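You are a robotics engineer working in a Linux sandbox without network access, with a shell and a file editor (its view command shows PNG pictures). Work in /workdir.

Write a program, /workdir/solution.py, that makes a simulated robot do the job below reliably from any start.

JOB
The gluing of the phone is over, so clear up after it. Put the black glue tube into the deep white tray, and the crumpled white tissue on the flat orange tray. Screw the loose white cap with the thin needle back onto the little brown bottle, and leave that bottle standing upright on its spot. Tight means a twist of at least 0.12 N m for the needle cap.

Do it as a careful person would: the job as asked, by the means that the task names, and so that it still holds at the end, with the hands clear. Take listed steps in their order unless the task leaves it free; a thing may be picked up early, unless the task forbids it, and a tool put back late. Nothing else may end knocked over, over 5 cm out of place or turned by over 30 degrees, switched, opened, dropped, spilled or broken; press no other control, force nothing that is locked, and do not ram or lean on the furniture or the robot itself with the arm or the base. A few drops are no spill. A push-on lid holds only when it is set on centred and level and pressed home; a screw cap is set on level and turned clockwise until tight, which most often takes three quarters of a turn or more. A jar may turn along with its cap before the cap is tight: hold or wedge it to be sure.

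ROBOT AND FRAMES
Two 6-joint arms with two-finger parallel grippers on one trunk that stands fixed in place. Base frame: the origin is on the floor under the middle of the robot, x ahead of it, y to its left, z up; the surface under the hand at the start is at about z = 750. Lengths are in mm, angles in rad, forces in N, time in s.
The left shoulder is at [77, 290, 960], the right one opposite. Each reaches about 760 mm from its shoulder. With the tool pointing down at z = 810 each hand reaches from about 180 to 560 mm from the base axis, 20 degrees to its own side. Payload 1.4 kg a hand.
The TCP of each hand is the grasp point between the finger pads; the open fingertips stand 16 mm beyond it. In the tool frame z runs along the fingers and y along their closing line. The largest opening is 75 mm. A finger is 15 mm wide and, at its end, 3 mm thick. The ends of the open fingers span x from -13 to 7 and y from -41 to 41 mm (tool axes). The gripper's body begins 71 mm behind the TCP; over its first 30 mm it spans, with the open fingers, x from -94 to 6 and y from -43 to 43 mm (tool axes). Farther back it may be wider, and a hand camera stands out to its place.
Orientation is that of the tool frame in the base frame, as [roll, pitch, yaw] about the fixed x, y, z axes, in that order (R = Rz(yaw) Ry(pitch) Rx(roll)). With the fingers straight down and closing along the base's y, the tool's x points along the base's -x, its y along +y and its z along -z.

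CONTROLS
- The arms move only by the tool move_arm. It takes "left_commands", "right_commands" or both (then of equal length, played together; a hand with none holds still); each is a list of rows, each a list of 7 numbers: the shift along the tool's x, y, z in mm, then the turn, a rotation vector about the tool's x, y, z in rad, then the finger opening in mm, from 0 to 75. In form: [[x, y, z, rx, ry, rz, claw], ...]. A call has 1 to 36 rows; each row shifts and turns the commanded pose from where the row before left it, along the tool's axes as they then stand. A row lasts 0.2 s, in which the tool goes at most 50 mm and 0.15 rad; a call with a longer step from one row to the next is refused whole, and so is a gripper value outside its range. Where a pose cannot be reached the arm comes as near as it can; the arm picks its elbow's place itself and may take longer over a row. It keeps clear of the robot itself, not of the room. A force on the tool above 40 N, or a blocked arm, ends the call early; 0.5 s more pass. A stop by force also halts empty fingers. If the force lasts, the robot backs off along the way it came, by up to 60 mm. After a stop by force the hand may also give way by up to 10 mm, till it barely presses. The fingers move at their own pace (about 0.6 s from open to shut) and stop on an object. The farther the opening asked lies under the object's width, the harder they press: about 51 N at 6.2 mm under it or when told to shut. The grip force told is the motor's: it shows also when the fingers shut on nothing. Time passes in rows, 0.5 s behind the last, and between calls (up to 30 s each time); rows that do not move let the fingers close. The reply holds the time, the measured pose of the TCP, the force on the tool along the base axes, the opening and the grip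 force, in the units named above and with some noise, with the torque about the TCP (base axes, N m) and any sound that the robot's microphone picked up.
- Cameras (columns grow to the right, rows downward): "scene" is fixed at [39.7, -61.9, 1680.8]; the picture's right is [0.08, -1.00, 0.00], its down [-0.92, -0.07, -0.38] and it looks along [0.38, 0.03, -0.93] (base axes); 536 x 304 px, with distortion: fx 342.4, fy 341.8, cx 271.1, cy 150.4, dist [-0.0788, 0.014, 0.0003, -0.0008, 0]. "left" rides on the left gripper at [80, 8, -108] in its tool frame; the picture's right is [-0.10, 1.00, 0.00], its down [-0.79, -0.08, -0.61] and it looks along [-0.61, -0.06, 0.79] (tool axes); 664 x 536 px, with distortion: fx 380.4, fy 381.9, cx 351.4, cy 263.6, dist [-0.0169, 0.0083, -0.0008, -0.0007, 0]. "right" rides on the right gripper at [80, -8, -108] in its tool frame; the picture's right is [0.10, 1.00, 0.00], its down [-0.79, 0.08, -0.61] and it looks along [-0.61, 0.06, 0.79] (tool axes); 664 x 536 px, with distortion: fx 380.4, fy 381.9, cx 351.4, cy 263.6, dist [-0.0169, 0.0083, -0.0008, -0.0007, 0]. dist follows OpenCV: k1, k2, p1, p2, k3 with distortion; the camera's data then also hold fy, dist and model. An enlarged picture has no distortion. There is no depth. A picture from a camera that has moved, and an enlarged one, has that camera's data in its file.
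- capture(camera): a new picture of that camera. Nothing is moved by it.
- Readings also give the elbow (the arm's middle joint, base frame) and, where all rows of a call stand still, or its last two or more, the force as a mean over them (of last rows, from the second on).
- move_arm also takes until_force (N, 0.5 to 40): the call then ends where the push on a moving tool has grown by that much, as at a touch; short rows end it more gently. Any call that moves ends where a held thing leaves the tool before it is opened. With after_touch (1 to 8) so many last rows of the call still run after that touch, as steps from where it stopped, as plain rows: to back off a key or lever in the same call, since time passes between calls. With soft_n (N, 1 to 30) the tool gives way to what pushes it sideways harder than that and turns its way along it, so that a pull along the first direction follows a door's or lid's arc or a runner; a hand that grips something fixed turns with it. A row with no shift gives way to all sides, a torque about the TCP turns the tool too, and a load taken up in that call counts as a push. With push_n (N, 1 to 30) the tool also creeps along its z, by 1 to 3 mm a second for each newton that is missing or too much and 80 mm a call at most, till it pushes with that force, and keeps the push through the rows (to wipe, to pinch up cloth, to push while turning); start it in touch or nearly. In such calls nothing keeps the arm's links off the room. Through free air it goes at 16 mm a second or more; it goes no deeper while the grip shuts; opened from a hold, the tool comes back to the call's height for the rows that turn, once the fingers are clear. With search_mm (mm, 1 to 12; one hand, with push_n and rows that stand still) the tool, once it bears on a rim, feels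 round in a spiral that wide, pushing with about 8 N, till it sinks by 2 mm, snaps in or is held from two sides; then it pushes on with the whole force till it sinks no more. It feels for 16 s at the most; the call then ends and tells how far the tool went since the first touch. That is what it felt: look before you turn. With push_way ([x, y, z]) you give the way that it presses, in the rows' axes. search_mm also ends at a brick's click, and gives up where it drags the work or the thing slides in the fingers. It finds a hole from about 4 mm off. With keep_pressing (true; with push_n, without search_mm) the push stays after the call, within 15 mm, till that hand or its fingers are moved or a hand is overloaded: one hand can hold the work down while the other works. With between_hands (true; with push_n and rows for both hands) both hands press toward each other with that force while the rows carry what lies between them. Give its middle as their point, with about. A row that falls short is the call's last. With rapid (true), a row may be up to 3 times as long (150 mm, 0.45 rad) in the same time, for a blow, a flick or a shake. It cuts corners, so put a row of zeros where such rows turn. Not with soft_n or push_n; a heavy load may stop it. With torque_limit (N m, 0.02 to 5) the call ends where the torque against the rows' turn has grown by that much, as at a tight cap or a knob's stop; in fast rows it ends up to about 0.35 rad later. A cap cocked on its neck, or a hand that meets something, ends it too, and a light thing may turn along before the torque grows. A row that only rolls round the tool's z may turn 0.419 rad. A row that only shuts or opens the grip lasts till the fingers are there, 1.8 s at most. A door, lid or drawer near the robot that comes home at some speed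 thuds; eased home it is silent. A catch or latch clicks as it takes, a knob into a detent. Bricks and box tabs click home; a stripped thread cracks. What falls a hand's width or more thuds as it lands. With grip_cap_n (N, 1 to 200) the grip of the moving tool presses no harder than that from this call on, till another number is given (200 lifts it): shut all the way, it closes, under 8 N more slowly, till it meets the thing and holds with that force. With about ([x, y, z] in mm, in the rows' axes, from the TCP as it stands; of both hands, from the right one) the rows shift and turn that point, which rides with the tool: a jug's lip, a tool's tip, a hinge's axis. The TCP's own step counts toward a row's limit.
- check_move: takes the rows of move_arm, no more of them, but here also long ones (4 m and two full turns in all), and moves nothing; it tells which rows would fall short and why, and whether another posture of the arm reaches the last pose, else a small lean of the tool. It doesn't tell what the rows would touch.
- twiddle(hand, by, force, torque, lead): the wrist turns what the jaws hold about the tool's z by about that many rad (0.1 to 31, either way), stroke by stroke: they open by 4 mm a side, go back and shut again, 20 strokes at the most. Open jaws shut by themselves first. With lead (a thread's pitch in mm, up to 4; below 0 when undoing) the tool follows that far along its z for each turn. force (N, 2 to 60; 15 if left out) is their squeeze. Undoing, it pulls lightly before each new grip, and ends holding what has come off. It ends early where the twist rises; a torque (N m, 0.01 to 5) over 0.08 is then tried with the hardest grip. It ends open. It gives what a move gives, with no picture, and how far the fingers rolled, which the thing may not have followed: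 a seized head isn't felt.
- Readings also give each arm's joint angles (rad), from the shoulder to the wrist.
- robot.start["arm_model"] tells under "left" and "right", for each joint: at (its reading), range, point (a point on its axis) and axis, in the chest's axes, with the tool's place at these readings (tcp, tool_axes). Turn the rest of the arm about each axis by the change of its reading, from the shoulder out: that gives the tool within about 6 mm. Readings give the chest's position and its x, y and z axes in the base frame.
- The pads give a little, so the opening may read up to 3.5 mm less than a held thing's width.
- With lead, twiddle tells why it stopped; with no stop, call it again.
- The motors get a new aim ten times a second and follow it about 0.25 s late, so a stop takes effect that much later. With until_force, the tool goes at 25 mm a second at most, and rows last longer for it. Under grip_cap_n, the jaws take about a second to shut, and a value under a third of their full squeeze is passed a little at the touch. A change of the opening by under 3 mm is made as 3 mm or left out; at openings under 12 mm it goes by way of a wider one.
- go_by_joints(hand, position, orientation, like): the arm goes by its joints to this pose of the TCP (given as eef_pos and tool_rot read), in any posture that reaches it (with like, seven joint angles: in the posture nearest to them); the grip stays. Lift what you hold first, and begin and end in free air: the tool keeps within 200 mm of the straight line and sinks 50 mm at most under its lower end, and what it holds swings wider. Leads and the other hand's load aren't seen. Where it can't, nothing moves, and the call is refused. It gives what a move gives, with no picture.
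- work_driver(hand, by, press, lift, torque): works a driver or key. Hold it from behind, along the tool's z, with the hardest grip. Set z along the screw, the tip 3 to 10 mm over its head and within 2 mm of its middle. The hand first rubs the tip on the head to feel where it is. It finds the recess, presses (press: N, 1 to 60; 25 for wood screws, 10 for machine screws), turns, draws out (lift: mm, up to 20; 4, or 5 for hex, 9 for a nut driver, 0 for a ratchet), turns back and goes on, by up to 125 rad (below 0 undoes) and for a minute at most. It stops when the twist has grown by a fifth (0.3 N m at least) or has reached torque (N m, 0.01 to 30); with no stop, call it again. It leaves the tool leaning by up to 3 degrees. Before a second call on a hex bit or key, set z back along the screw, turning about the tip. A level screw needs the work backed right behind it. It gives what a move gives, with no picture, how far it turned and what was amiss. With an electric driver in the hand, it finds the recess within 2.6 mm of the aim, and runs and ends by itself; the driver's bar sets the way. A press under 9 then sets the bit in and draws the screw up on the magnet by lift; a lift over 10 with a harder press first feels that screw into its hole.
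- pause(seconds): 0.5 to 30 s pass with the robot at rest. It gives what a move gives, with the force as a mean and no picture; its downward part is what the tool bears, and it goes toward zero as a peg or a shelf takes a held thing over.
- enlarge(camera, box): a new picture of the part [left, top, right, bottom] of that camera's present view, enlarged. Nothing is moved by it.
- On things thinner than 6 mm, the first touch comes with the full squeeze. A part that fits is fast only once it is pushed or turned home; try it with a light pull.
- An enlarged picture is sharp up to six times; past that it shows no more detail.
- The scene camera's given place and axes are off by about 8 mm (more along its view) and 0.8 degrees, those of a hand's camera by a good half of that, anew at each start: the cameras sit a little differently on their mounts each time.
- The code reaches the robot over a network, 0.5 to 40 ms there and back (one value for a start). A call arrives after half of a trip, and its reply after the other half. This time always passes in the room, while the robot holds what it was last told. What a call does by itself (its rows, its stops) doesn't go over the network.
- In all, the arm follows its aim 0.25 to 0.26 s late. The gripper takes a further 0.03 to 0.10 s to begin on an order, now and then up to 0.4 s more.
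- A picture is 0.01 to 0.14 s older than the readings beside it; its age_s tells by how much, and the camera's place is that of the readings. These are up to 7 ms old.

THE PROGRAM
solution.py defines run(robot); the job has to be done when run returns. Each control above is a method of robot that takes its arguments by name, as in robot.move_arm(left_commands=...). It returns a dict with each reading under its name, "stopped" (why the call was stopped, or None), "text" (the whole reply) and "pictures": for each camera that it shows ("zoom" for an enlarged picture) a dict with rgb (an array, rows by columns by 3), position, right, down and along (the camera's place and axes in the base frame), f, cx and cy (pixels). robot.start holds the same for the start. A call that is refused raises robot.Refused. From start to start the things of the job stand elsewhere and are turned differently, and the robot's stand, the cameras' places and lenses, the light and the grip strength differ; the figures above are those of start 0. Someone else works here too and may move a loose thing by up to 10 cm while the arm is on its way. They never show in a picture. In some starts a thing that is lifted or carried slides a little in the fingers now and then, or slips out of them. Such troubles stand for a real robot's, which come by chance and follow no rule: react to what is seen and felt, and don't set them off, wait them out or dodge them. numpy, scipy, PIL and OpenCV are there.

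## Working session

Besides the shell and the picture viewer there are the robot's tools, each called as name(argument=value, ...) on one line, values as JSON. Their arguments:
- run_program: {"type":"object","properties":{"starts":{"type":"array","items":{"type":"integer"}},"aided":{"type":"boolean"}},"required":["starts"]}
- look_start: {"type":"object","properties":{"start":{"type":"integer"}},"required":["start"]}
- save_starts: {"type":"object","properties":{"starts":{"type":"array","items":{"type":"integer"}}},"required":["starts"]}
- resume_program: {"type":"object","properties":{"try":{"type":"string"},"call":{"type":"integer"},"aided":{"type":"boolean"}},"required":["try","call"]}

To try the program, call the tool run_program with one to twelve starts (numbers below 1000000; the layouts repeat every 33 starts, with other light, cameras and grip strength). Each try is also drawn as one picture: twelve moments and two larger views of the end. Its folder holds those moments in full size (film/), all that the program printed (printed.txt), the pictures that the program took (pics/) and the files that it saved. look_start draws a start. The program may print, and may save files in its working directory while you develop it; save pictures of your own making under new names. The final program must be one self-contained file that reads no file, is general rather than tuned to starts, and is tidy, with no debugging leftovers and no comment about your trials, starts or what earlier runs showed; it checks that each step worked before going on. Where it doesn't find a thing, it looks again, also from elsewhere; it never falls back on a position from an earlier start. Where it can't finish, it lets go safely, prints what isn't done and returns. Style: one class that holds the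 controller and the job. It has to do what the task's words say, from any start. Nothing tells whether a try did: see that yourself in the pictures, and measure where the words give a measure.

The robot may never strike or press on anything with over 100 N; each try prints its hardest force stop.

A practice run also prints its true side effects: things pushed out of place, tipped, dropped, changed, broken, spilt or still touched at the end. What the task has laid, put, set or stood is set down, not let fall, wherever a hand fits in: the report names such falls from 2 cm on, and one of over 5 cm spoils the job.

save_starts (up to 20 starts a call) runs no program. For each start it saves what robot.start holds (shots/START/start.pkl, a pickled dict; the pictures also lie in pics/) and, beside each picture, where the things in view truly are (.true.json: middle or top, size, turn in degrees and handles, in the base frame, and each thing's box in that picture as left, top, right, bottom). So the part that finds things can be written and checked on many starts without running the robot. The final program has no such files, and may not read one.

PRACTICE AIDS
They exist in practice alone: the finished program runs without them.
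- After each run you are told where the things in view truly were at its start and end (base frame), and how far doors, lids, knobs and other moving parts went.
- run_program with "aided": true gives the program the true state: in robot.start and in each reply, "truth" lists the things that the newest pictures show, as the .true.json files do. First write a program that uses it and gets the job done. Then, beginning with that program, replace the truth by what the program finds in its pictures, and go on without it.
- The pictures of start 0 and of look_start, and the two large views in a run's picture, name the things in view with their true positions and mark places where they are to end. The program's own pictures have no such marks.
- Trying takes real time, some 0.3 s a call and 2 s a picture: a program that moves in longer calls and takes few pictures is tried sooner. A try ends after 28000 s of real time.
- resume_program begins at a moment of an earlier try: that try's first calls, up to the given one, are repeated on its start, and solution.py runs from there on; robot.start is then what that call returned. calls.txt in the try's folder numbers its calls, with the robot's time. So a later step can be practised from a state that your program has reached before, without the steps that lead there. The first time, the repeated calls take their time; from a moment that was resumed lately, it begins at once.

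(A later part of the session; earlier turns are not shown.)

run_program(starts=[0], aided=true)

```text
start 0: the program ran to its end; ended at 205 s after 100 calls; force stops 0; side effects: glue black is still touched; picture: runs/024_start0/film.png
truly, at the start (base frame, mm): black glue tube middle [321.0, 116.0, 760.0], turned -154.0 degrees; white tray top [521.0, 33.0, 753.0], turned 90.0 degrees; crumpled tissue middle [262.0, 240.0, 758.0]; silicone parts tray middle [238.0, -104.0, 755.0], turned 30.0 degrees; needle bottle middle [347.0, -251.0, 774.0], turned 59.0 degrees; cap of the black glue tube middle [270.0, 146.0, 766.0], turned -154.0 degrees; lid middle [538.0, -173.0, 860.0], turned -90.0 degrees; power supply plug middle [455.0, 225.0, 783.0], turned 90.0 degrees; alcohol pad tin middle [455.0, -255.0, 757.0], turned 90.0 degrees; needle cap middle [345.0, -63.0, 763.0], turned 93.0 degrees; lid middle [340.0, 320.0, 782.0], turned 90.0 degrees; alcohol bottle middle [538.0, -173.0, 806.0], turned -90.0 degrees; lid middle [552.0, -114.0, 831.0], turned -90.0 degrees; cleaning sponge middle [450.0, -350.0, 761.0]; solder paste jar middle [340.0, 320.0, 767.0], turned 90.0 degrees; big plastic cup middle [550.0, -239.0, 785.0], turned 90.0 degrees
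truly, at the end (base frame, mm): black glue tube middle [262.0, 330.0, 961.0], turned -162.0 degrees; white tray top [521.0, 33.0, 753.0], turned 90.0 degrees; crumpled tissue middle [262.0, 240.0, 758.0]; silicone parts tray middle [238.0, -104.0, 755.0], turned 30.0 degrees; needle bottle middle [347.0, -251.0, 774.0], turned 59.0 degrees; cap of the black glue tube middle [208.0, 329.0, 988.0], turned -162.0 degrees; lid middle [340.0, 320.0, 782.0], turned 90.0 degrees; lid middle [340.0, 380.0, 782.0], turned 90.0 degrees; solder paste jar middle [340.0, 320.0, 767.0], turned 90.0 degrees; solder mask jar middle [340.0, 380.0, 767.0], turned 90.0 degrees; power supply plug middle [455.0, 225.0, 783.0], turned 90.0 degrees; bench power supply middle [487.0, 368.0, 803.0], turned 90.0 degrees; cleaning sponge middle [450.0, -350.0, 761.0]; alcohol pad tin middle [455.0, -255.0, 757.0], turned 90.0 degrees; power supply mains cord middle [481.0, 270.0, 763.0]; solder station plug middle [470.0, 505.0, 783.0], turned 90.0 degrees
truly, parts that move: focus knob turns from -150 (shut) to 150 (open) degrees: -0.8 at the start, -0.8 to -0.8 on the way, -0.8 at the end; fan switch slides from 0 (shut) to 6 (open) mm: 0 at the start, 0 to 0 on the way, 0 at the end; fan rotor turns from 0 (shut) to 360 (open) degrees: 0 at the start, 0 to 0 on the way, 0 at the end; lamp switch slides from 0 (shut) to 6 (open) mm: -0 at the start, -0 to -0 on the way, 0 at the end
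57.1 bench 744.8 {'glue tube': '(309,117,0|147)', 'tissue': '(252,241,0|32)', 'white tray': '(510,33,0|90)', 'orange tray': '(229,-105,0|31)', 'bottle': '(340,-252,0|0)', 'needle cap': '(346,-47,3|57)'}
57.1 pick left (311,116,18|h-33 p0 r0)
76.4 see glue tube 0.88 (310,119,0|151) d [1. 2.]
78.3 see glue tube 0.87 (310,118,0|148) d [ 0. -1.]
86.3 grip (309,119,19|h-32 p-1 r-0) 31.0 24.7 [1.3, -0.3, 0.4]
87.7 put 0.9 (510,35,21|h82 p0 r0)
93.4 see white tray 0.44 (515,33,0|89) d [ 5. -1.]
95.3 see white tray 0.50 (554,83,0|27) d [40. 51.]
Setback: the white tray has been moved
95.3 put 10.6 (540,75,21|h-137 p0 r0)
104.9 see white tray 0.52 (548,72,0|91) d [ -7. -11.]
Setback: the white tray has been moved
104.9 put 4.0 (546,70,29|h-89 p-0 r15)
108.4 see white tray 0.47 (556,78,0|168) d [9. 6.]
112.8 see white tray 0.46 (661,201,0|169) d [105. 123.]
Setback: the white tray has been moved
112.8 put None
112.8 relay None
151.2 touch (310,118,19|h-32 p-0 r0) 31.0 25.0 [-0.8, -0.2, 1.3]
156.8 see glue tube 0.88 (310,117,0|149) d [ 2. -2.]
156.8 pick left (308,118,19|h-31 p30 r-0)
165.1 see glue tube 0.77 (308,120,0|147) d [-3.  3.]
167.2 see glue tube 0.63 (308,119,0|147) d [ 0. -1.]
176.0 grip (306,121,22|h-33 p30 r-0) 30.4 24.4 [1.0, 0.8, -1.0]
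177.1 put 256.8 (659,199,30|h-3 p31 r13)
181.3 see white tray 0.49 (659,200,0|-159) d [-2. -0.]
184.2 see white tray 0.55 (664,220,0|179) d [ 5. 20.]
Setback: the white tray has been moved
184.2 put 256.4 (661,219,30|h-2 p31 r13)
187.0 see white tray 0.44 (663,233,0|-179) d [-1. 13.]
189.7 see white tray 0.40 (663,241,0|-167) d [1. 8.]
Setback: the left arm does not reach [661. 239. 796.]
192.0 put 257.5 (661,243,30|h5 p31 r-13)
194.9 see white tray 0.48 (657,218,0|-135) d [ -6. -23.]
Setback: the white tray has been moved
194.9 put 255.3 (654,218,30|h37 p31 r-13)
197.5 see white tray 0.55 (672,217,0|-178) d [15. -1.]
200.6 see white tray 0.44 (765,136,0|97) d [ 92. -81.]
Setback: the white tray has been moved
Not done: the glue tube is not in the white tray
```

```bash
cd /workdir; ls; ls dev; wc -l dev/p?_*.py; cat dev/p0_head.py dev/p1_geom.py
```

```text
an1.py
an10.py
an11.py
an12.py
an13.py
an14.py
an15.py
an16.py
an17.py
an18.py
an19.py
an2.py
an3.py
an4.py
an5.py
an6.py
an7.py
an8.py
an9.py
ba.pkl
cal
capviews.pkl
dev
layouts.pkl
pics
runs
s.png
shots
solution.py
start0
base.py
dbg.py
e10.py
e11.py
e12.py
e13.py
e14.py
e15.py
e16.py
e17.py
e2.py
e3.py
e4.py
e5.py
e6.py
e7.py
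e8.py
e9.py
main.py
mk.sh
off.py
p0_head.py
p1_geom.py
p2_cam.py
p3_fit.py
p4_find.py
p5_plan.py
p6_cap.py
p7_job.py
sheet.py
sub.py
vis.py
   99 dev/p0_head.py
  203 dev/p1_geom.py
  193 dev/p2_cam.py
  183 dev/p3_fit.py
  134 dev/p4_find.py
  228 dev/p5_plan.py
  321 dev/p6_cap.py
   52 dev/p7_job.py
 1413 total
"""Clears the bench after the gluing: tube into the white tray, tissue onto the orange tray, needle cap onto its bottle.

Poses are 4x4 matrices in the base frame, lengths in mm. The arms' readings are off by constant joint offsets and the
hand cameras sit off their given places, so both are first worked out from the pictures of a survey of the bench.
"""
from itertools import product
from types import SimpleNamespace as Bag

import cv2
import numpy as np
from scipy import ndimage
from scipy.optimize import least_squares
from scipy.spatial.transform import Rotation

HANDS = ("left", "right")
JOINTS = [0, 1, 3, 4, 5, 6]             # the readings that belong to real joints
FRICTION = np.array([4.5, 8.5, 6.5, 4, 4.5, 4.5]) * 1e-3    # how far each joint trails its command, in rad
FLEX = np.array([0.9, 0.9, 0.9, 8, 8, 8]) * 1e-3            # how far each gives unread under a load, in rad / N m
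BACKLASH = 0.0022                       # half the free play of a joint, in rad
MASSES = np.array([1.47, 0.98, 0.47, 0.40, 0.72])           # of the links from the upper arm to the gripper, in kg
BENCH = 750.0
UP = np.array([0.0, 0.0, 1.0])

# Things that are round about their z: convex parts from the foot up, as ((radius, height), ...) and visible creases.
CAP = ((((9.2, 0.0), (9.2, 9.5), (7.6, 10.9)), ((1, False),)),
       (((4.95, 10.9), (4.4, 14.9), (1.85, 17.0)), ((1, False),)),
       (((0.44, 17.0), (0.44, 28.8)), ()))
BOTTLE = ((((14.0, 0.0), (15.6, 1.4), (15.6, 32.8), (14.1, 37.2), (9.8, 41.1), (6.0, 43.0)), ()),
          (((6.0, 43.0), (6.0, 49.0), (5.0, 49.0)), ((1, False), (2, True))))
TETHER = np.array([[-10, -2.4, 1.3], [-17, -2.9, -0.7], [-24, -2.6, -3.7], [-31, -1.8, -7.4], [-38, -1.0, -11.3],
                   [-45, -0.4, -15.0], [-51, 0.0, -18.0]])      # the stiff strap that leaves the cap toward its -x
CAP_LEAN = np.radians(18)               # the strap props the loose cap up so that it leans toward its +x


def loop(length, width, count, square=0.0):
    """Points round an ellipse, or round a rectangle when square is near 1."""
    turns = (np.arange(count) + 0.5) * 2 * np.pi / count
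    points = np.c_[np.cos(turns), np.sin(turns)]
    return points / (square * np.abs(points).max(1, keepdims=True) + 1 - square) * [length / 2, width / 2]


def sides(start, end, count):
    """Points on a line and on its mirror image."""
    line = np.linspace(start, end, count)
    return np.r_[line, line * [1, -1]]


TUBE, TISSUE, WHITE_TRAY, ORANGE_TRAY, BROWN_BOTTLE, NEEDLE_CAP = NAMES = (
    "glue tube", "tissue", "white tray", "orange tray", "bottle", "needle cap")
# The things from above: size, the level at which they are sharpest, the turn after which they look the same,
# and marks as (feature, weight, points).
KINDS = {
    TUBE: Bag(size=(142, 39, 28), level=12, symmetry=2 * np.pi, least=0.5, marks=(
        ("dark", 0.45, np.r_[sides((-58, 14), (33, 9), 14), sides((-58, 5), (33, 3), 6)]),
        ("dark", -0.35, np.r_[sides((-66, 26), (42, 21), 14), sides((-70, 3), (-70, 16), 3), sides((46, 8), (46, 16), 3)]),
        ("bare", -0.1, sides((44, 3), (68, 3), 5)), ("bare", 0.1, sides((-84, 2), (-96, 8), 5)))),
    TISSUE: Bag(size=(80, 64, 22), level=12, symmetry=np.pi, least=0.4, marks=(
        ("white", 0.4, np.r_[loop(68, 52, 24), loop(44, 32, 12)]), ("white", -0.35, loop(92, 76, 28)),
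        ("rough", 0.1, np.r_[loop(30, 24, 10), loop(12, 12, 4)]), ("bare", 0.15, loop(116, 100, 24)))),
    WHITE_TRAY: Bag(size=(215, 125, 32), level=32, symmetry=np.pi, least=0.4, marks=(
        ("rough", 0.4, loop(211, 121, 60, 0.9)), ("rough", -0.15, loop(150, 60, 24, 0.9)),
        ("white", 0.2, np.r_[loop(198, 108, 40, 0.9), loop(130, 50, 12)]), ("white", -0.15, loop(232, 142, 40, 0.9)),
        ("plain", 0.1, loop(198, 108, 40, 0.9)))),
    ORANGE_TRAY: Bag(size=(118, 76, 11), level=9, symmetry=np.pi, least=0.5, marks=(
        ("orange", 0.5, loop(112, 70, 40, 0.9)), ("orange", -0.5, loop(125, 83, 40, 0.9)))),
    BROWN_BOTTLE: Bag(size=(32, 32, 72), level=20, symmetry=0.1, least=0.4, marks=(
        ("brown", 0.55, np.r_[loop(22, 22, 12), loop(8, 8, 4)]), ("brown", -0.2, loop(56, 56, 16)),
        ("bare", 0.25, loop(84, 84, 20)))),
    NEEDLE_CAP: Bag(size=(20, 20, 31), level=8, symmetry=0.1, least=1.4, marks=(
        ("rough", 0.4, np.r_[loop(14, 14, 10), loop(5, 5, 4)]), ("plain", 0.15, loop(12, 12, 8)),
        ("bare", 0.45, np.r_[loop(46, 46, 16), loop(66, 66, 16)])))}
# How the things that go into the trays are held: the opening before, in and after the grip, the hardest squeeze, and
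# how far above the touch they are let go.
GRIPS = {TUBE: Bag(wide=62, shut=0, loose=48, squeeze=28, above=0), TISSUE: Bag(wide=75, shut=26, loose=68, squeeze=28, above=10)}
PITCHES = np.radians([0, 10, 20, 30, 38, -10])
SEATED = 43.0                           # the height of the cap's foot when it is screwed down
TWIST = 0.24                            # in N m, twice what the cap needs
CAP_WIDE = 44                           # the opening with which the fingers go round the loose cap
MARGIN = 8                              # kept from everything that stands on the bench
CLUTTER = 90                            # the height taken for things that are not known
AREA = np.array([[440, 0], [300, 380]])     # the middle and half the size of the part of the bench in reach


class Setback(Exception):
    """A step did not work out."""


class ClearUp:
    def __init__(self, robot):
        self.robot = robot
        self.state = dict(robot.start)
        self.bench = BENCH
        self.things = {}
        self.clutter = None
        self.lost = False
        self.strap = 0.0                # the way that the strap points once the cap is on
        self.tight = False
        self.arms = {hand: self.read_arm(hand) for hand in HANDS}

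    # ---------------------------------------------------------------- poses and kinematics

    @staticmethod
    def frame(position=(0, 0, 0), turn=(0, 0, 0)):
        """A pose from a position and a rotation vector or matrix."""
        pose = np.eye(4)
        turn = np.array(turn, float)
        pose[:3, :3] = turn if turn.ndim == 2 else cv2.Rodrigues(turn)[0]
        pose[:3, 3] = position
        return pose

    @staticmethod
    def turn_of(pose):
        return Rotation.from_matrix(pose[:3, :3]).as_rotvec()

    @staticmethod
    def carry(pose, points):
        return np.asarray(points, float) @ pose[:3, :3].T + pose[:3, 3]

    @staticmethod
    def bearing(way):
        return np.arctan2(way[1], way[0])

    @staticmethod
    def wrap(angle, period=2 * np.pi):
        return (angle + period / 2) % period - period / 2

    def heading(self, pose):
        """The way that the camera of a tool at this pose faces."""
        return self.bearing(pose[:3, 1]) - np.pi / 2

    def tool(self, position, heading=0.0, pitch=0.0, roll=0.0):
        """A tool pose: the camera faces along the heading, and pitch swings the fingers from down to ahead."""
        return self.frame(position, Rotation.from_euler("ZYX", [heading, -pitch, roll]).as_matrix() * [-1, 1, -1])

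    def shifted(self, pose, shift):
        return self.frame(shift) @ pose

    def reading(self, hand):
        turn = Rotation.from_euler("xyz", self.state[hand + "_tool_rot"]).as_matrix()
        return self.frame(self.state[hand + "_eef_pos"], turn)

    def joints(self, hand):
        """The joint readings, made finer by the tool's pose. The first joint bears no weight and lags by its play."""
        arm = self.arms[hand]
        angles = self.invert(hand, self.reading(hand), np.array(self.state[hand + "_joint angles"])[JOINTS])[0]
        angles[0] = arm.swivel = np.clip(arm.swivel, angles[0] - BACKLASH, angles[0] + BACKLASH)
        return angles

    def camera_reading(self, picture):
        axes = np.array([picture["right"], picture["down"], picture["along"]]).T
        return self.frame(picture["position"], Rotation.from_matrix(axes).as_matrix())

    def read_arm(self, hand):
        model = self.state["arm_model"][hand]
        chest = self.frame(self.state["chest position"], np.array(self.state["chest axes"]).T)
        axes = np.array(model["axis"])[JOINTS] @ chest[:3, :3].T
        home = chest @ self.frame(model["tcp"], Rotation.from_matrix(np.array(model["tool_axes"]).T).as_matrix())
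        mount = np.linalg.inv(self.reading(hand)) @ self.camera_reading(self.state["pictures"][hand])
        return Bag(at=np.array(model["at"])[JOINTS], limits=np.array(model["range"])[JOINTS], home=home,
                   axes=axes / np.linalg.norm(axes, axis=1, keepdims=True),
                   points=self.carry(chest, np.array(model["point"])[JOINTS]), given_mount=mount, mount=mount,
                   offsets=np.zeros(6), lead=np.zeros(6), swivel=model["at"][0], opening=75.0,
                   load=None, parked=False, side=1 if hand == "left" else -1)

    def chain(self, hand, angles):
        """The tool's pose at these joint angles, and a point on each joint's axis with that axis."""
        arm, pose, points, axes = self.arms[hand], np.eye(4), [], []
        for point, axis, change in zip(arm.points, arm.axes, angles - arm.at):
            points.append(self.carry(pose, point))
            axes.append(pose[:3, :3] @ axis)
            turn = cv2.Rodrigues(axis * change)[0]
            pose = pose @ self.frame(point - turn @ point, turn)
        return pose @ arm.home, np.array(points), np.array(axes)

    def sag(self, hand, angles):
        """How far the arm's own weight turns each joint beyond its reading."""
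        pose, points, axes = self.chain(hand, angles)
        middles = np.array([points[1:3].mean(0), points[2:4].mean(0), points[4], points[5], self.carry(pose, [-44, 0, -95])])
        levers = np.cross(axes[:, None], middles - points[:, None])[..., 2]
        loads = -9.81e-3 * np.triu(levers, -1) @ MASSES
        return FLEX * loads + BACKLASH * np.tanh(loads / 0.1)

    def invert(self, hand, pose, angles):
        for _ in range(20):
            now, points, axes = self.chain(hand, angles)
            miss = np.r_[pose[:3, 3] - now[:3, 3], 200 * cv2.Rodrigues(pose[:3, :3] @ now[:3, :3].T)[0].ravel()]
            if np.linalg.norm(miss) < 0.02:
                return angles, True
            slope = np.r_[np.cross(axes, now[:3, 3] - points).T, 200 * axes.T]
            step = np.linalg.solve(slope.T @ slope + 20 * np.eye(6), slope.T @ miss)
            angles = angles + step * min(1.0, 0.5 / np.abs(step).max())
        return angles, False

    def solve(self, hand, pose):
        """The joint readings that truly put the tool at this pose, and their room to the limits (below 0: none)."""
        arm = self.arms[hand]
        outward, heading = self.bearing(pose[:3, 3] - arm.points[0]), self.heading(pose)
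        first = np.array([-outward, 0.6, 1.7, 0.9, np.pi / 2, self.wrap(heading - outward)])
        angles, solved = self.invert(hand, pose, first)
        angles = angles - arm.offsets - self.sag(hand, angles - arm.offsets)
        angles -= 2 * np.pi * np.round((angles - arm.limits.mean(1)) / (2 * np.pi))
        room = min((angles - arm.limits[:, 0]).min(), (arm.limits[:, 1] - angles).min(), (angles[2] - 0.2) / 2)
        return angles, room if solved else -1.0

    def solve_or_fail(self, hand, pose):
        angles, room = self.solve(hand, pose)
        if room < 0:
            raise Setback(f"the {hand} arm does not reach {pose[:3, 3].round()}")
        return angles

    def reaches(self, hand, *poses):
        return all(self.solve(hand, pose)[1] > 0.05 for pose in poses)

    def true_tool(self, hand, angles=None):
        angles = self.joints(hand) if angles is None else angles
        return self.chain(hand, angles + self.arms[hand].offsets + self.sag(hand, angles))[0]

    # ---------------------------------------------------------------- moving

    def call(self, control, **arguments):
        reply = getattr(self.robot, control)(**arguments)
        self.state.update(reply)
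        return reply

    def play(self, hand, postures, pace=1.0, rest=0, **options):
        """Takes the arm through these joint postures, from where it is. Tells why it was stopped, if it was.

        Friction keeps each joint behind its command, so the command leads it in the way that it is to go.
        """
        arm, angles = self.arms[hand], self.joints(hand)
        arm.parked = False
        lead, aims = arm.lead, [angles + arm.lead]
        for before, after in zip([angles, *postures], postures):
            way = np.sign(after - before) * (np.abs(after - before) > 0.001)
            lead = np.where(way * lead < 0.6 * FRICTION * way ** 2, way * FRICTION, lead)
            aims.append(after + lead)
        poses, rows = [self.chain(hand, aim)[0] for aim in aims], []
        for before, after in zip(poses, poses[1:]):
            step = np.linalg.inv(before) @ after
            turn = self.turn_of(step)
            count = int(max(np.linalg.norm(step[:3, 3]) / 45, np.linalg.norm(turn) / 0.14) / pace) + 1
            for k in range(count):
                shift = cv2.Rodrigues(-turn * k / count)[0] @ step[:3, 3] / count
                rows.append([*shift.tolist(), *(turn / count).tolist(), float(arm.opening)])
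        rows += [[0.0] * 6 + [float(arm.opening)]] * rest
        stopped = None
        while rows and not stopped:
            stopped = self.call("move_arm", **{hand + "_commands": rows[:36]}, **options)["stopped"]
            rows = rows[36:]
        arm.lead = np.clip(aims[-1] - self.joints(hand), -2 * FRICTION, 2 * FRICTION) * (not stopped)
        return stopped

    def follow(self, hand, postures, **options):
        stopped = self.play(hand, postures, **options)
        if stopped:
            raise Setback(f"the {hand} arm was stopped: {stopped}")

    def postures(self, hand, poses):
        return [self.solve_or_fail(hand, pose) for pose in poses]

    def line(self, hand, pose, **options):
        """A straight move of the tool."""
        self.follow(hand, self.postures(hand, [pose]), **options)

    def between(self, hand, start, end):
        """Postures that lead evenly from one to another."""
        goal, here = self.chain(hand, end)[0], self.chain(hand, start)[0]
        span = max(np.linalg.norm(goal[:3, 3] - here[:3, 3]) / 34, np.abs(end - start).max() / 0.11,
                   np.linalg.norm(self.turn_of(np.linalg.inv(here) @ goal)) / 0.11)
        return list(np.linspace(start, end, int(span) + 2)[1:])

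    def swing(self, hand, pose):
        """A move through free air."""
        self.follow(hand, self.between(hand, self.joints(hand), self.solve_or_fail(hand, pose)), rest=1)

    def miss(self, hand, pose):
        """How far the fingertips are from where this pose has them, with 1 degree counted as 0.7 mm."""
        step = np.linalg.inv(pose) @ self.true_tool(hand)
        return max(np.linalg.norm(self.carry(step, [0, 0, 14]) - [0, 0, 14]), 40 * np.linalg.norm(self.turn_of(step)))

    def settle(self, hand, pose, within=0.7, tries=5):
        """Corrects for the joints' friction and sag until the tool is at the pose."""
        for _ in range(tries):
            if self.miss(hand, pose) < within:
                break
            self.line(hand, pose, pace=0.4, rest=1)

    def grip(self, hand, opening, **options):
        self.arms[hand].opening = opening
        self.play(hand, [], rest=2, **options)

    def relax(self, hand):
        """Sets the command to where the arm is, so that it does not spring when it lets go."""
        self.call("go_by_joints", hand=hand, position=self.state[hand + "_eef_pos"],
                  orientation=self.state[hand + "_tool_rot"], like=self.state[hand + "_joint angles"])
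        self.arms[hand].lead = np.zeros(6)

    def touch(self, hand, force=3, rows=7):
        """Creeps straight down until the hand, or what it holds, rests on something."""
        self.follow(hand, [], rest=rows, push_n=force, push_way=(-self.true_tool(hand)[2, :3]).tolist())
        self.relax(hand)
```

```bash
cd /workdir; cat dev/p2_cam.py dev/p3_fit.py
```

```text
    # ---------------------------------------------------------------- pictures

    def view_of(self, hand, picture):
        """A picture without distortion, with the joint readings of its moment."""
        rgb = np.ascontiguousarray(picture["rgb"], np.uint8)
        lens = np.array([[picture["f"], 0, picture["cx"]], [0, picture.get("fy", picture["f"]), picture["cy"]], [0, 0, 1]])
        if "dist" in picture:
            maps = cv2.initUndistortRectifyMap(lens, np.array(picture["dist"]), None, lens, rgb.shape[1::-1], cv2.CV_32FC1)
            rgb = cv2.remap(rgb, *maps, cv2.INTER_CUBIC, borderMode=cv2.BORDER_REPLICATE)
        view = Bag(hand=hand, rgb=rgb, lens=lens, angles=self.joints(hand), opening=self.state[hand + "_opening"],
                   load=self.arms[hand].load)
        view.tool = self.true_tool(hand, view.angles)
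        view.pose = view.tool @ self.arms[hand].mount
        return view

    def look(self, hand):
        return self.view_of(hand, self.robot.capture(camera=hand)["pictures"][hand])

    def zoom(self, hand, point, span):
        """An enlarged picture, some span mm high, round this point."""
        whole = self.view_of(hand, self.robot.start["pictures"][hand])
        size = np.array(whole.rgb.shape[1::-1])
        half = size / size[1] * span / 2 * whole.lens[0, 0] / np.linalg.norm(point - whole.pose[:3, 3])
        half = np.clip(half, size / 12, size / 2)
        middle = np.clip(self.project(whole, point), half, size - half)
        box = np.r_[middle - half, middle + half].round().astype(int).tolist()
        return self.view_of(hand, self.robot.enlarge(camera=hand, box=box)["pictures"]["zoom"])

    @staticmethod
    def project(view, points):
        local = (np.asarray(points, float) - view.pose[:3, 3]) @ view.pose[:3, :3] @ view.lens.T
        return local[..., :2] / np.maximum(local[..., 2:], 1e-3)

    @staticmethod
    def rays(view, pixels):
        pixels = np.asarray(pixels, float)
        return np.concatenate([pixels, np.ones_like(pixels[..., :1])], -1) @ np.linalg.inv(view.lens).T @ view.pose[:3, :3].T

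    def on_level(self, view, pixels, height):
        """Where the rays through these pixels meet a level plane."""
        rays, eye = self.rays(view, pixels), view.pose[:3, 3]
        return eye + rays * (height - eye[2]) / np.minimum(rays[..., 2:], -1e-3)

    # ---------------------------------------------------------------- calibration

    def find_gripper(self, hand, views):
        """Marks the open gripper, which is dark in all of these pictures, and finds its two fingertips."""
        arm = self.arms[hand]
        greys = np.array([cv2.cvtColor(view.rgb, cv2.COLOR_RGB2GRAY) for view in views], np.float32)
        greys /= np.percentile(greys[:, :260], 70, axis=(1, 2), keepdims=True)
        grey = np.sort(greys, axis=0)[-2]
        labels = ndimage.label(grey < 0.62)[0]
        body = labels == np.bincount(labels[-100:][labels[-100:] > 0]).argmax()
        arm.free = cv2.dilate(ndimage.binary_fill_holes(body).astype(np.uint8), np.ones((9, 9))) == 0
        arm.tips = []
        for side in (-1, 1):
            point = np.array([7.0, side * (views[0].opening / 2 + 1.7), 16.0])
            corner = self.project(views[0], self.carry(views[0].tool, point)).astype(int) - 55
            patch = np.s_[corner[1]:corner[1] + 110, corner[0]:corner[0] + 110]
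            fine = cv2.resize(grey[patch], None, fx=4, fy=4, interpolation=cv2.INTER_CUBIC)
            near = cv2.resize(cv2.dilate(body[patch].astype(np.uint8), np.ones((3, 3))), None, fx=4, fy=4) > 0
            rows, columns = np.nonzero(near & (fine < (np.median(fine[~near]) + np.median(fine[near])) / 2))
            tip = np.array([columns[rows < rows.min() + 14].mean() + 0.5, rows.min()]) / 4 - 0.5 + corner
            arm.tips.append((point, (np.linalg.inv(views[0].lens) @ [*tip, 1])[:2]))

    def match(self, views):
        """Spots seen in three or more pictures, as rows of (picture, spot, x / z, y / z in the camera)."""
        sift, matcher, spots, root = cv2.SIFT_create(900, contrastThreshold=0.02), cv2.BFMatcher(), [], {}
        for view in views:
            grey = cv2.cvtColor(view.rgb, cv2.COLOR_RGB2GRAY)
            keys, marks = sift.detectAndCompute(grey, self.arms[view.hand].free.astype(np.uint8))
            pixels = np.array([key.pt for key in keys]).reshape(-1, 2) - 0.25
            spots.append(((pixels - view.lens[:2, 2]) / np.diag(view.lens)[:2], marks, self.on_level(view, pixels, BENCH + 20)))

        def find(spot):
            while root.setdefault(spot, spot) != spot:
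                spot = root[spot]
            return spot

        for i, (here, marks, places) in enumerate(spots):
            for j, (there, others, other_places) in enumerate(spots[:i]):
                if min(len(here), len(there)) < 12:
                    continue
                pairs = np.array([(best.queryIdx, best.trainIdx) for best, second in matcher.knnMatch(marks, others, k=2)
                                  if best.distance < 0.75 * second.distance], int).reshape(-1, 2)
                pairs = pairs[np.linalg.norm(places[pairs[:, 0]] - other_places[pairs[:, 1]], axis=1) < 150]
                if len(pairs) < 12:
                    continue
                agree = cv2.findEssentialMat(here[pairs[:, 0]], there[pairs[:, 1]], np.eye(3), cv2.RANSAC, 0.999, 0.003)[1]
                if agree is not None and agree.sum() >= 10:
                    for a, b in pairs[agree.ravel() > 0].tolist():
                        root[find((i, a))] = find((j, b))
        tracks = {}
        for spot in list(root):
            tracks.setdefault(find(spot), []).append(spot)
        tracks = [track for track in tracks.values() if 3 <= len(track) == len({i for i, _ in track})]
        return np.array([(i, n, *spots[i][0][k]) for n, track in enumerate(tracks) for i, k in track]).reshape(-1, 4)

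    def calibrate(self, views):
        """Bundle adjustment for each arm's joint offsets and camera mount, with a little play in every picture."""
        for hand in HANDS:
            self.find_gripper(hand, [view for view in views if view.hand == hand])
        seen = self.match(views)
        if len(seen) < 100:
            raise Setback("the pictures share too little to calibrate the arms")
        which, spot, where = seen[:, 0].astype(int), seen[:, 1].astype(int), seen[:, 2:]
        focal, count = views[0].lens[0, 0], spot.max() + 1
        spread = np.array(([0.02, 0.005, 0.005, 0.03, 0.03, 0.04, 4, 4, 7] + [0.005] * 3) * 2 + [0.0013] * 6 * len(views))
        sagged = [view.angles + self.sag(view.hand, view.angles) for view in views]
        columns = np.array([np.r_[12 * HANDS.index(view.hand) + np.arange(12), 24 + 6 * i + np.arange(6)]
                            for i, view in enumerate(views)])

        def mount(hand, own):
            return self.arms[hand].given_mount @ self.frame(own[6:9], own[9:12])

        def cameras(values):
            return np.array([self.chain(view.hand, angles + own[:6] + own[12:])[0] @ mount(view.hand, own)
                             for view, angles, own in zip(views, sagged, values)])

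        def errors(poses, points):
            local = np.einsum("nij,ni->nj", poses[which, :3, :3], points[spot] - poses[which, :3, 3])
            return (local[:, :2] / np.maximum(local[:, 2:], 20) - where) * focal / 0.5

        def tip_errors(values):
            found = []
            for k, hand in enumerate(HANDS):
                for point, ray in self.arms[hand].tips:
                    local = self.carry(np.linalg.inv(mount(hand, values[12 * k:])), point)
                    found += list((local[:2] / local[2] - ray) * focal / 0.3)
            return np.array(found)

        def per_spot(values):
            total = np.zeros((count, *values.shape[1:]))
            np.add.at(total, spot, values)
            return total

        values = np.zeros(len(spread))
        poses = cameras(values[columns])
        rays = np.einsum("nij,nj->ni", poses[which, :3, :3], np.c_[where, np.ones(len(where))])
        points = per_spot(poses[which, :3, 3] + rays * (BENCH + 20 - poses[which, 2, 3:]) / np.minimum(rays[:, 2:], -0.1))
        points /= np.bincount(spot)[:, None]
        for step in range(18):
            poses = cameras(values[columns])
            error = errors(poses, points)
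            weight = 1 / np.sqrt(1 + (error ** 2).sum(1, keepdims=True) / max(1.5, 60 * 0.7 ** step) ** 2)
            by_camera = np.zeros((len(seen), 2, len(values)))
            for k, nudge in enumerate(np.eye(18) * 1e-3):
                moved = errors(cameras(values[columns] + nudge * spread[columns]), points)
                by_camera[np.arange(len(seen)), :, columns[which, k]] = (moved - error) / 1e-3 * weight
            by_point = np.stack([(errors(poses, points + nudge) - error) / 0.01 * weight for nudge in np.eye(3) * 0.01], -1)
            error, tips = error * weight, tip_errors(values)
            by_tip = np.stack([(tip_errors(values + nudge) - tips) / 1e-3 for nudge in np.diag(spread) * 1e-3], -1)
            inverse = np.linalg.inv(per_spot(by_point.transpose(0, 2, 1) @ by_point) + 1e-4 * np.eye(3))
            link = per_spot(by_camera.transpose(0, 2, 1) @ by_point)
            pull = per_spot(np.einsum("nai,na->ni", by_point, error))
            flat = by_camera.reshape(-1, len(values))
            normal = flat.T @ flat + by_tip.T @ by_tip + np.eye(len(values))
            normal -= np.tensordot(link @ inverse, link, ([0, 2], [0, 2]))
            slope = flat.T @ error.ravel() + by_tip.T @ tips + values / spread - np.einsum("pik,pk->i", link @ inverse, pull)
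            change = -np.linalg.solve(normal, slope)
            values += change * spread
            points -= np.einsum("pij,pj->pi", inverse, pull + change @ link)
        for k, hand in enumerate(HANDS):
            self.arms[hand].offsets, self.arms[hand].mount = values[12 * k:12 * k + 6], mount(hand, values[12 * k:])
        for view, pose in zip(views, cameras(values[columns])):
            view.pose, view.tool = pose, pose @ np.linalg.inv(self.arms[view.hand].mount)
        heights = points[np.linalg.norm(points[:, :2] - AREA[0], axis=1) < 500, 2]
        self.bench = float(np.clip(np.percentile(heights[np.abs(heights - BENCH) < 12], 30), BENCH - 8, BENCH + 4))
        self.dbg = Bag(values=values, points=points, err=errors(poses, points) * .5, which=which, spot=spot, cov=np.linalg.inv(normal), spread=spread)  # DBG

    def park(self, hand):
        arm = self.arms[hand]
        if not arm.parked:
            self.travel(hand, self.tool([250, 330 * arm.side, 970], 0, 0.15))
            arm.parked = True

    def make_way(self, hand):
        self.park(HANDS[hand == "left"])

    def survey(self):
        """Pictures of the whole bench from both hands, in postures that differ in every joint."""
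        stations = ((230, 250, 970, 15, 3, 0), (400, 310, 970, -5, 25, 12), (400, 330, 940, -65, 12, -8),
                    (440, 150, 980, -25, 32, -10), (390, 90, 940, 50, 18, 10), (400, -20, 950, -5, 12, -10),
                    (270, 0, 960, -35, 0, 8), (300, 120, 930, -95, 22, 0), (350, 170, 980, 5, 42, 0))
        views = []
        for hand in HANDS:
            self.make_way(hand)
            side = self.arms[hand].side
            for x, y, z, *angles in stations:
                self.swing(hand, self.tool([x, y * side, z], *np.radians(angles) * [side, 1, side]))
                views.append(self.look(hand))
        return views

    # ---------------------------------------------------------------- fitting round things to a picture

    def outline(self, view, shape, pose, step=4.0):
        """Points (in the thing's frame) on the visible edges of a round thing, and the edges' normals in the picture."""
        angles = np.arange(48) * np.pi / 24
        circle = np.c_[np.cos(angles), np.sin(angles)]
        eye = self.carry(np.linalg.inv(pose), view.pose[:3, 3])
        facing = circle @ eye[:2] > 0.35 * np.linalg.norm(eye[:2])
        points, normals, nearer = [], [], []
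        for profile, creases in shape[::-1]:
            rings = np.concatenate([np.c_[radius * circle, np.full(48, height)] for radius, height in profile])
            pixels = self.project(view, self.carry(pose, rings)).astype(np.float32)
            hull = cv2.convexHull(pixels, returnPoints=False)[:, 0]
            sides = list(zip(hull, np.roll(hull, -1)))
            for ring, whole in creases:
                index = 48 * ring + np.arange(48)
                sides += list(zip(index[facing | whole], np.roll(index, -1)[facing | whole]))
            ahead = 0.0
            for a, b in sides:
                along = pixels[b] - pixels[a]
                length = max(float(np.linalg.norm(along)), 1e-6)
                for share in np.arange(ahead, length, step) / length:
                    pixel = (pixels[a] + share * along).tolist()
                    if all(cv2.pointPolygonTest(other, pixel, True) < -step / 2 for other in nearer):
                        points.append(rings[a] + share * (rings[b] - rings[a]))
                        normals.append([along[1] / length, -along[0] / length])
                ahead = (ahead - length) % step
            nearer.append(pixels[hull])
        return np.array(points).reshape(-1, 3), np.array(normals).reshape(-1, 2)

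    @staticmethod
    def tones(view, blur=1.0):
        """The picture in logarithms, where contrasts do not depend on the light."""
        return cv2.GaussianBlur(np.log(view.rgb.astype(np.float32) + 20), (0, 0), blur)

    @staticmethod
    def sample(image, pixels):
        return cv2.remap(image, np.asarray(pixels, np.float32), None, cv2.INTER_LINEAR, borderMode=cv2.BORDER_REPLICATE)

    def edges(self, tones, pixels, normals, reach):
        """The nearest clear edge along each normal, and its contrast."""
        steps = np.arange(-reach - 1, reach + 1.01, 0.5)
        across, along = pixels[:, None] + steps[:, None] * normals[:, None], normals[:, None, ::-1] * [1, -1]
        profile = sum(self.sample(tones, across + k * along) for k in (-2, 0, 2)) / 3
        contrast, steps = np.linalg.norm(profile[:, 4:] - profile[:, :-4], axis=2), steps[2:-2]
        liking = np.minimum(contrast, 0.12 + 0.1 * contrast) * np.exp(-(steps / reach) ** 2)
        peak = (contrast[:, 1:-1] >= contrast[:, :-2]) & (contrast[:, 1:-1] >= contrast[:, 2:])
        best, rows = (liking[:, 1:-1] * peak).argmax(1) + 1, np.arange(len(pixels))
        before, top, after = (contrast[rows, best + k] for k in (-1, 0, 1))
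        fine = np.clip(0.25 * (before - after) / np.minimum(before - 2 * top + after, -1e-9), -0.25, 0.25)
        return pixels + normals * (steps[best] + fine)[:, None], top * peak[rows, best - 1]

    def fit(self, view, shape, pose, spread, hidden=None, reaches=(10, 8, 6, 4, 3, 3)):
        """Fits a round thing's place and lean to the picture's edges. spread: how far each may be off, in its frame.

        Returns the pose and the share of the outline that lies on edges.
        """
        tones, size = self.tones(view), np.array(view.rgb.shape[1::-1])
        change, spread, share = np.zeros(5), np.array(spread, float), 0.0

        def moved(change):
            return pose @ self.frame(change[:3], [*change[3:], 0])

        for reach in reaches:
            points, normals = self.outline(view, shape, moved(change))
            pixels = self.project(view, self.carry(moved(change), points))
            shown = ((pixels > 3) & (pixels < size - 4)).all(1)
            if hidden is not None:
                shown[shown] = ~hidden[pixels[shown, 1].astype(int), pixels[shown, 0].astype(int)]
            if shown.sum() < 25:
                return moved(change), 0.0
            points, normals = points[shown], normals[shown]
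            found, contrast = self.edges(tones, pixels[shown], normals, reach)

            def gaps(change):
                return ((self.project(view, self.carry(moved(change), points)) - found) * normals).sum(1)

            for _ in range(3):
                gap = gaps(change)
                weight = np.minimum(contrast / 0.05, 1) / np.hypot(1, gap / (reach / 4)) / max(1.5, reach / 2)
                slope = np.stack([(gaps(change + nudge) - gap) / 1e-3 for nudge in np.diag(spread) * 1e-3], 1) * weight[:, None]
                change = change - spread * np.linalg.solve(slope.T @ slope + np.eye(5), slope.T @ (gap * weight) + change / spread)
            share = float(np.mean((np.abs(gaps(change)) < 1.2) & (contrast > 0.02)))
        return moved(change), share

    @staticmethod
    def slide(terms, reach):
        """Slides sets of pixels over their feature maps together. Returns the weighted sum of their means for each shift."""
        sides = 2 * np.broadcast_to(reach, 2) + 1
        total = np.zeros(sides[::-1], np.float32)
        for weight, image, pixels in terms:
            image = image * np.float32(weight / len(pixels))
            for corner in np.round(pixels).astype(int) - reach:
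                (x0, y0), (x1, y1) = np.maximum(-corner, 0), np.clip(image.shape[::-1] - corner, 0, sides)
                if x0 < x1 and y0 < y1:
                    total[y0:y1, x0:x1] += image[corner[1] + y0:corner[1] + y1, corner[0] + x0:corner[0] + x1]
        return total

    def scale(self, view, point):
        """Pixels to the millimetre at this point."""
        return view.lens[0, 0] / ((point - view.pose[:3, 3]) @ view.pose[:3, 2])

    @staticmethod
    def shrunk(view, factor):
        small = Bag(**vars(view))
        small.rgb = cv2.resize(view.rgb, None, fx=factor, fy=factor, interpolation=cv2.INTER_AREA)
        small.lens = np.array([[factor, 0, factor / 2 - 0.5], [0, factor, factor / 2 - 0.5], [0, 0, 1]]) @ view.lens
        return small

    def edge_terms(self, view, shape, pose, maps):
        """An outline's pixels, sorted to the maps of edges that run their way."""
        points, normals = self.outline(view, shape, pose, 2.5)
        pixels = self.project(view, self.carry(pose, points))
        bins = np.round(np.arctan2(normals[:, 1], normals[:, 0]) / np.pi * len(maps)).astype(int) % len(maps)
        return [(np.mean(bins == k), image, pixels[bins == k]) for k, image in enumerate(maps) if (bins == k).any()]

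    def edge_maps(self, view, full):
        """For six directions, how clear an edge lies across it, from 0 to 1 at this contrast a pixel."""
        tones = self.tones(view, 0.8)
        right, down = cv2.Sobel(tones, -1, 1, 0) / 8, cv2.Sobel(tones, -1, 0, 1) / 8
        slopes = [np.linalg.norm(right * np.cos(a) + down * np.sin(a), axis=2) for a in np.arange(6, dtype=np.float32) * np.pi / 6]
        clear = [np.clip((slopes[k] - slopes[k - 3]) / full, -0.5, 1).astype(np.float32) for k in range(6)]
        return [cv2.GaussianBlur(cv2.dilate(image, np.ones((2, 2))), (0, 0), 0.8) for image in clear]

    def cap_maps(self, view, scale):
        """Where the picture is like the needle (thin and dark) and like the strap (thin and bluer than around)."""
        tones = self.tones(view, 0.6)
        grey, blue = tones.mean(2), cv2.GaussianBlur(tones[..., 2] + tones[..., 1] - 2 * tones[..., 0], (0, 0), max(0.5 * scale, 0.8))

        def disc(width):
            return cv2.getStructuringElement(cv2.MORPH_ELLIPSE, (2 * int(width * scale / 2) + 3,) * 2)

        needle = np.clip(cv2.morphologyEx(grey, cv2.MORPH_BLACKHAT, disc(2.0)) / 0.4, 0, 1)
        strap = np.clip(cv2.morphologyEx(blue, cv2.MORPH_TOPHAT, disc(6.0)) / 0.2, 0, 1)
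        return cv2.dilate(needle, np.ones((2, 2))), cv2.GaussianBlur(cv2.dilate(strap, disc(2.0)), (0, 0), scale)

    def resting_cap(self, place, heading):
        turn = Rotation.from_euler("ZY", [heading, CAP_LEAN]).as_matrix()
        return self.frame([place[0], place[1], self.bench + CAP[0][0][0][0] * np.sin(CAP_LEAN)], turn)

    def slid(self, view, pose, terms, reach):
        """The pose, moved at its height to where its pixels suit their maps best, and how well they do."""
        total, moved = self.slide(terms, reach), pose.copy()
        shift = np.array(np.unravel_index(total.argmax(), total.shape))[::-1] - reach
        moved[:3, 3] = self.on_level(view, self.project(view, pose[:3, 3]) + shift, pose[2, 3])
        return moved, float(total.max())

    def find_cap(self, view, guesses, reach, spread=(4, 4, 4, 0.12, 0.08), hidden=None):
        """The cap in an enlarged picture, turned like one of the guessed poses and within reach mm of it."""
        small = self.shrunk(view, min(1.0, 3.0 / self.scale(view, guesses[0][:3, 3])))
        scale = self.scale(small, guesses[0][:3, 3])
        edges, (needle, strap) = self.edge_maps(small, 0.04), self.cap_maps(small, scale)
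        marks = ((1, needle, np.outer(np.linspace(18, 28, 8), UP)), (-0.3, needle, np.outer([30.5, 32], UP)), (1, strap, TETHER))
        best = (-1.0, None)
        for pose in guesses:
            for span in (reach, 4):
                terms = [(weight, image, self.project(small, self.carry(pose, points))) for weight, image, points in marks]
                pose, score = self.slid(small, pose, terms + self.edge_terms(small, CAP, pose, edges), int(span * scale))
            best = max(best, (score, pose), key=lambda found: found[0])
        pose, share = self.fit(view, CAP, best[1], spread, hidden)
        return pose, share, best[0]

    def find_bottle(self, view, guess, reach, hidden=None):
        """The upright bottle in an enlarged picture, within reach mm of the guess."""
        small = self.shrunk(view, min(1.0, 2.0 / self.scale(view, guess)))
        scale, pose, tones = self.scale(small, guess), self.frame(guess), self.tones(small)
        edges = self.edge_maps(small, 0.06)
        brown = tones[..., 0] - tones[..., 2]
        brown = np.clip((brown - np.median(brown)) / 0.15, 0, 1)
        for span in (reach, 4):
            body = self.project(small, self.carry(pose, [[x, y, z] for x in (-8, 8) for y in (-8, 8) for z in (5, 15, 25, 35)]))
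            pose, score = self.slid(small, pose, self.edge_terms(small, BOTTLE, pose, edges) + [(1, brown, body)], int(span * scale))
        pose, share = self.fit(view, BOTTLE, pose, [4, 4, 4, 0.03, 0.03], hidden)
        return pose, share, score

    def covered(self, view, solids=()):
        """The part of a picture that the fingers, their load and these other solids may cover."""
        mask, half = np.zeros(view.rgb.shape[:2], np.uint8), view.opening / 2
        fingers = [[(x, side * (half + y), z) for z, xs, ys in ((16.5, (-4, 7.5), (-0.5, 4)), (-35, (-30, 7.5), (-0.5, 22)))
                    for x in xs for y in ys] for side in (-1, 1)]
        for solid in [self.carry(view.tool, part) for part in fingers] + list(solids):
            cv2.fillConvexPoly(mask, cv2.convexHull(np.clip(self.project(view, solid), -9e3, 9e3).astype(np.int32)), 1)
        return mask > 0
```

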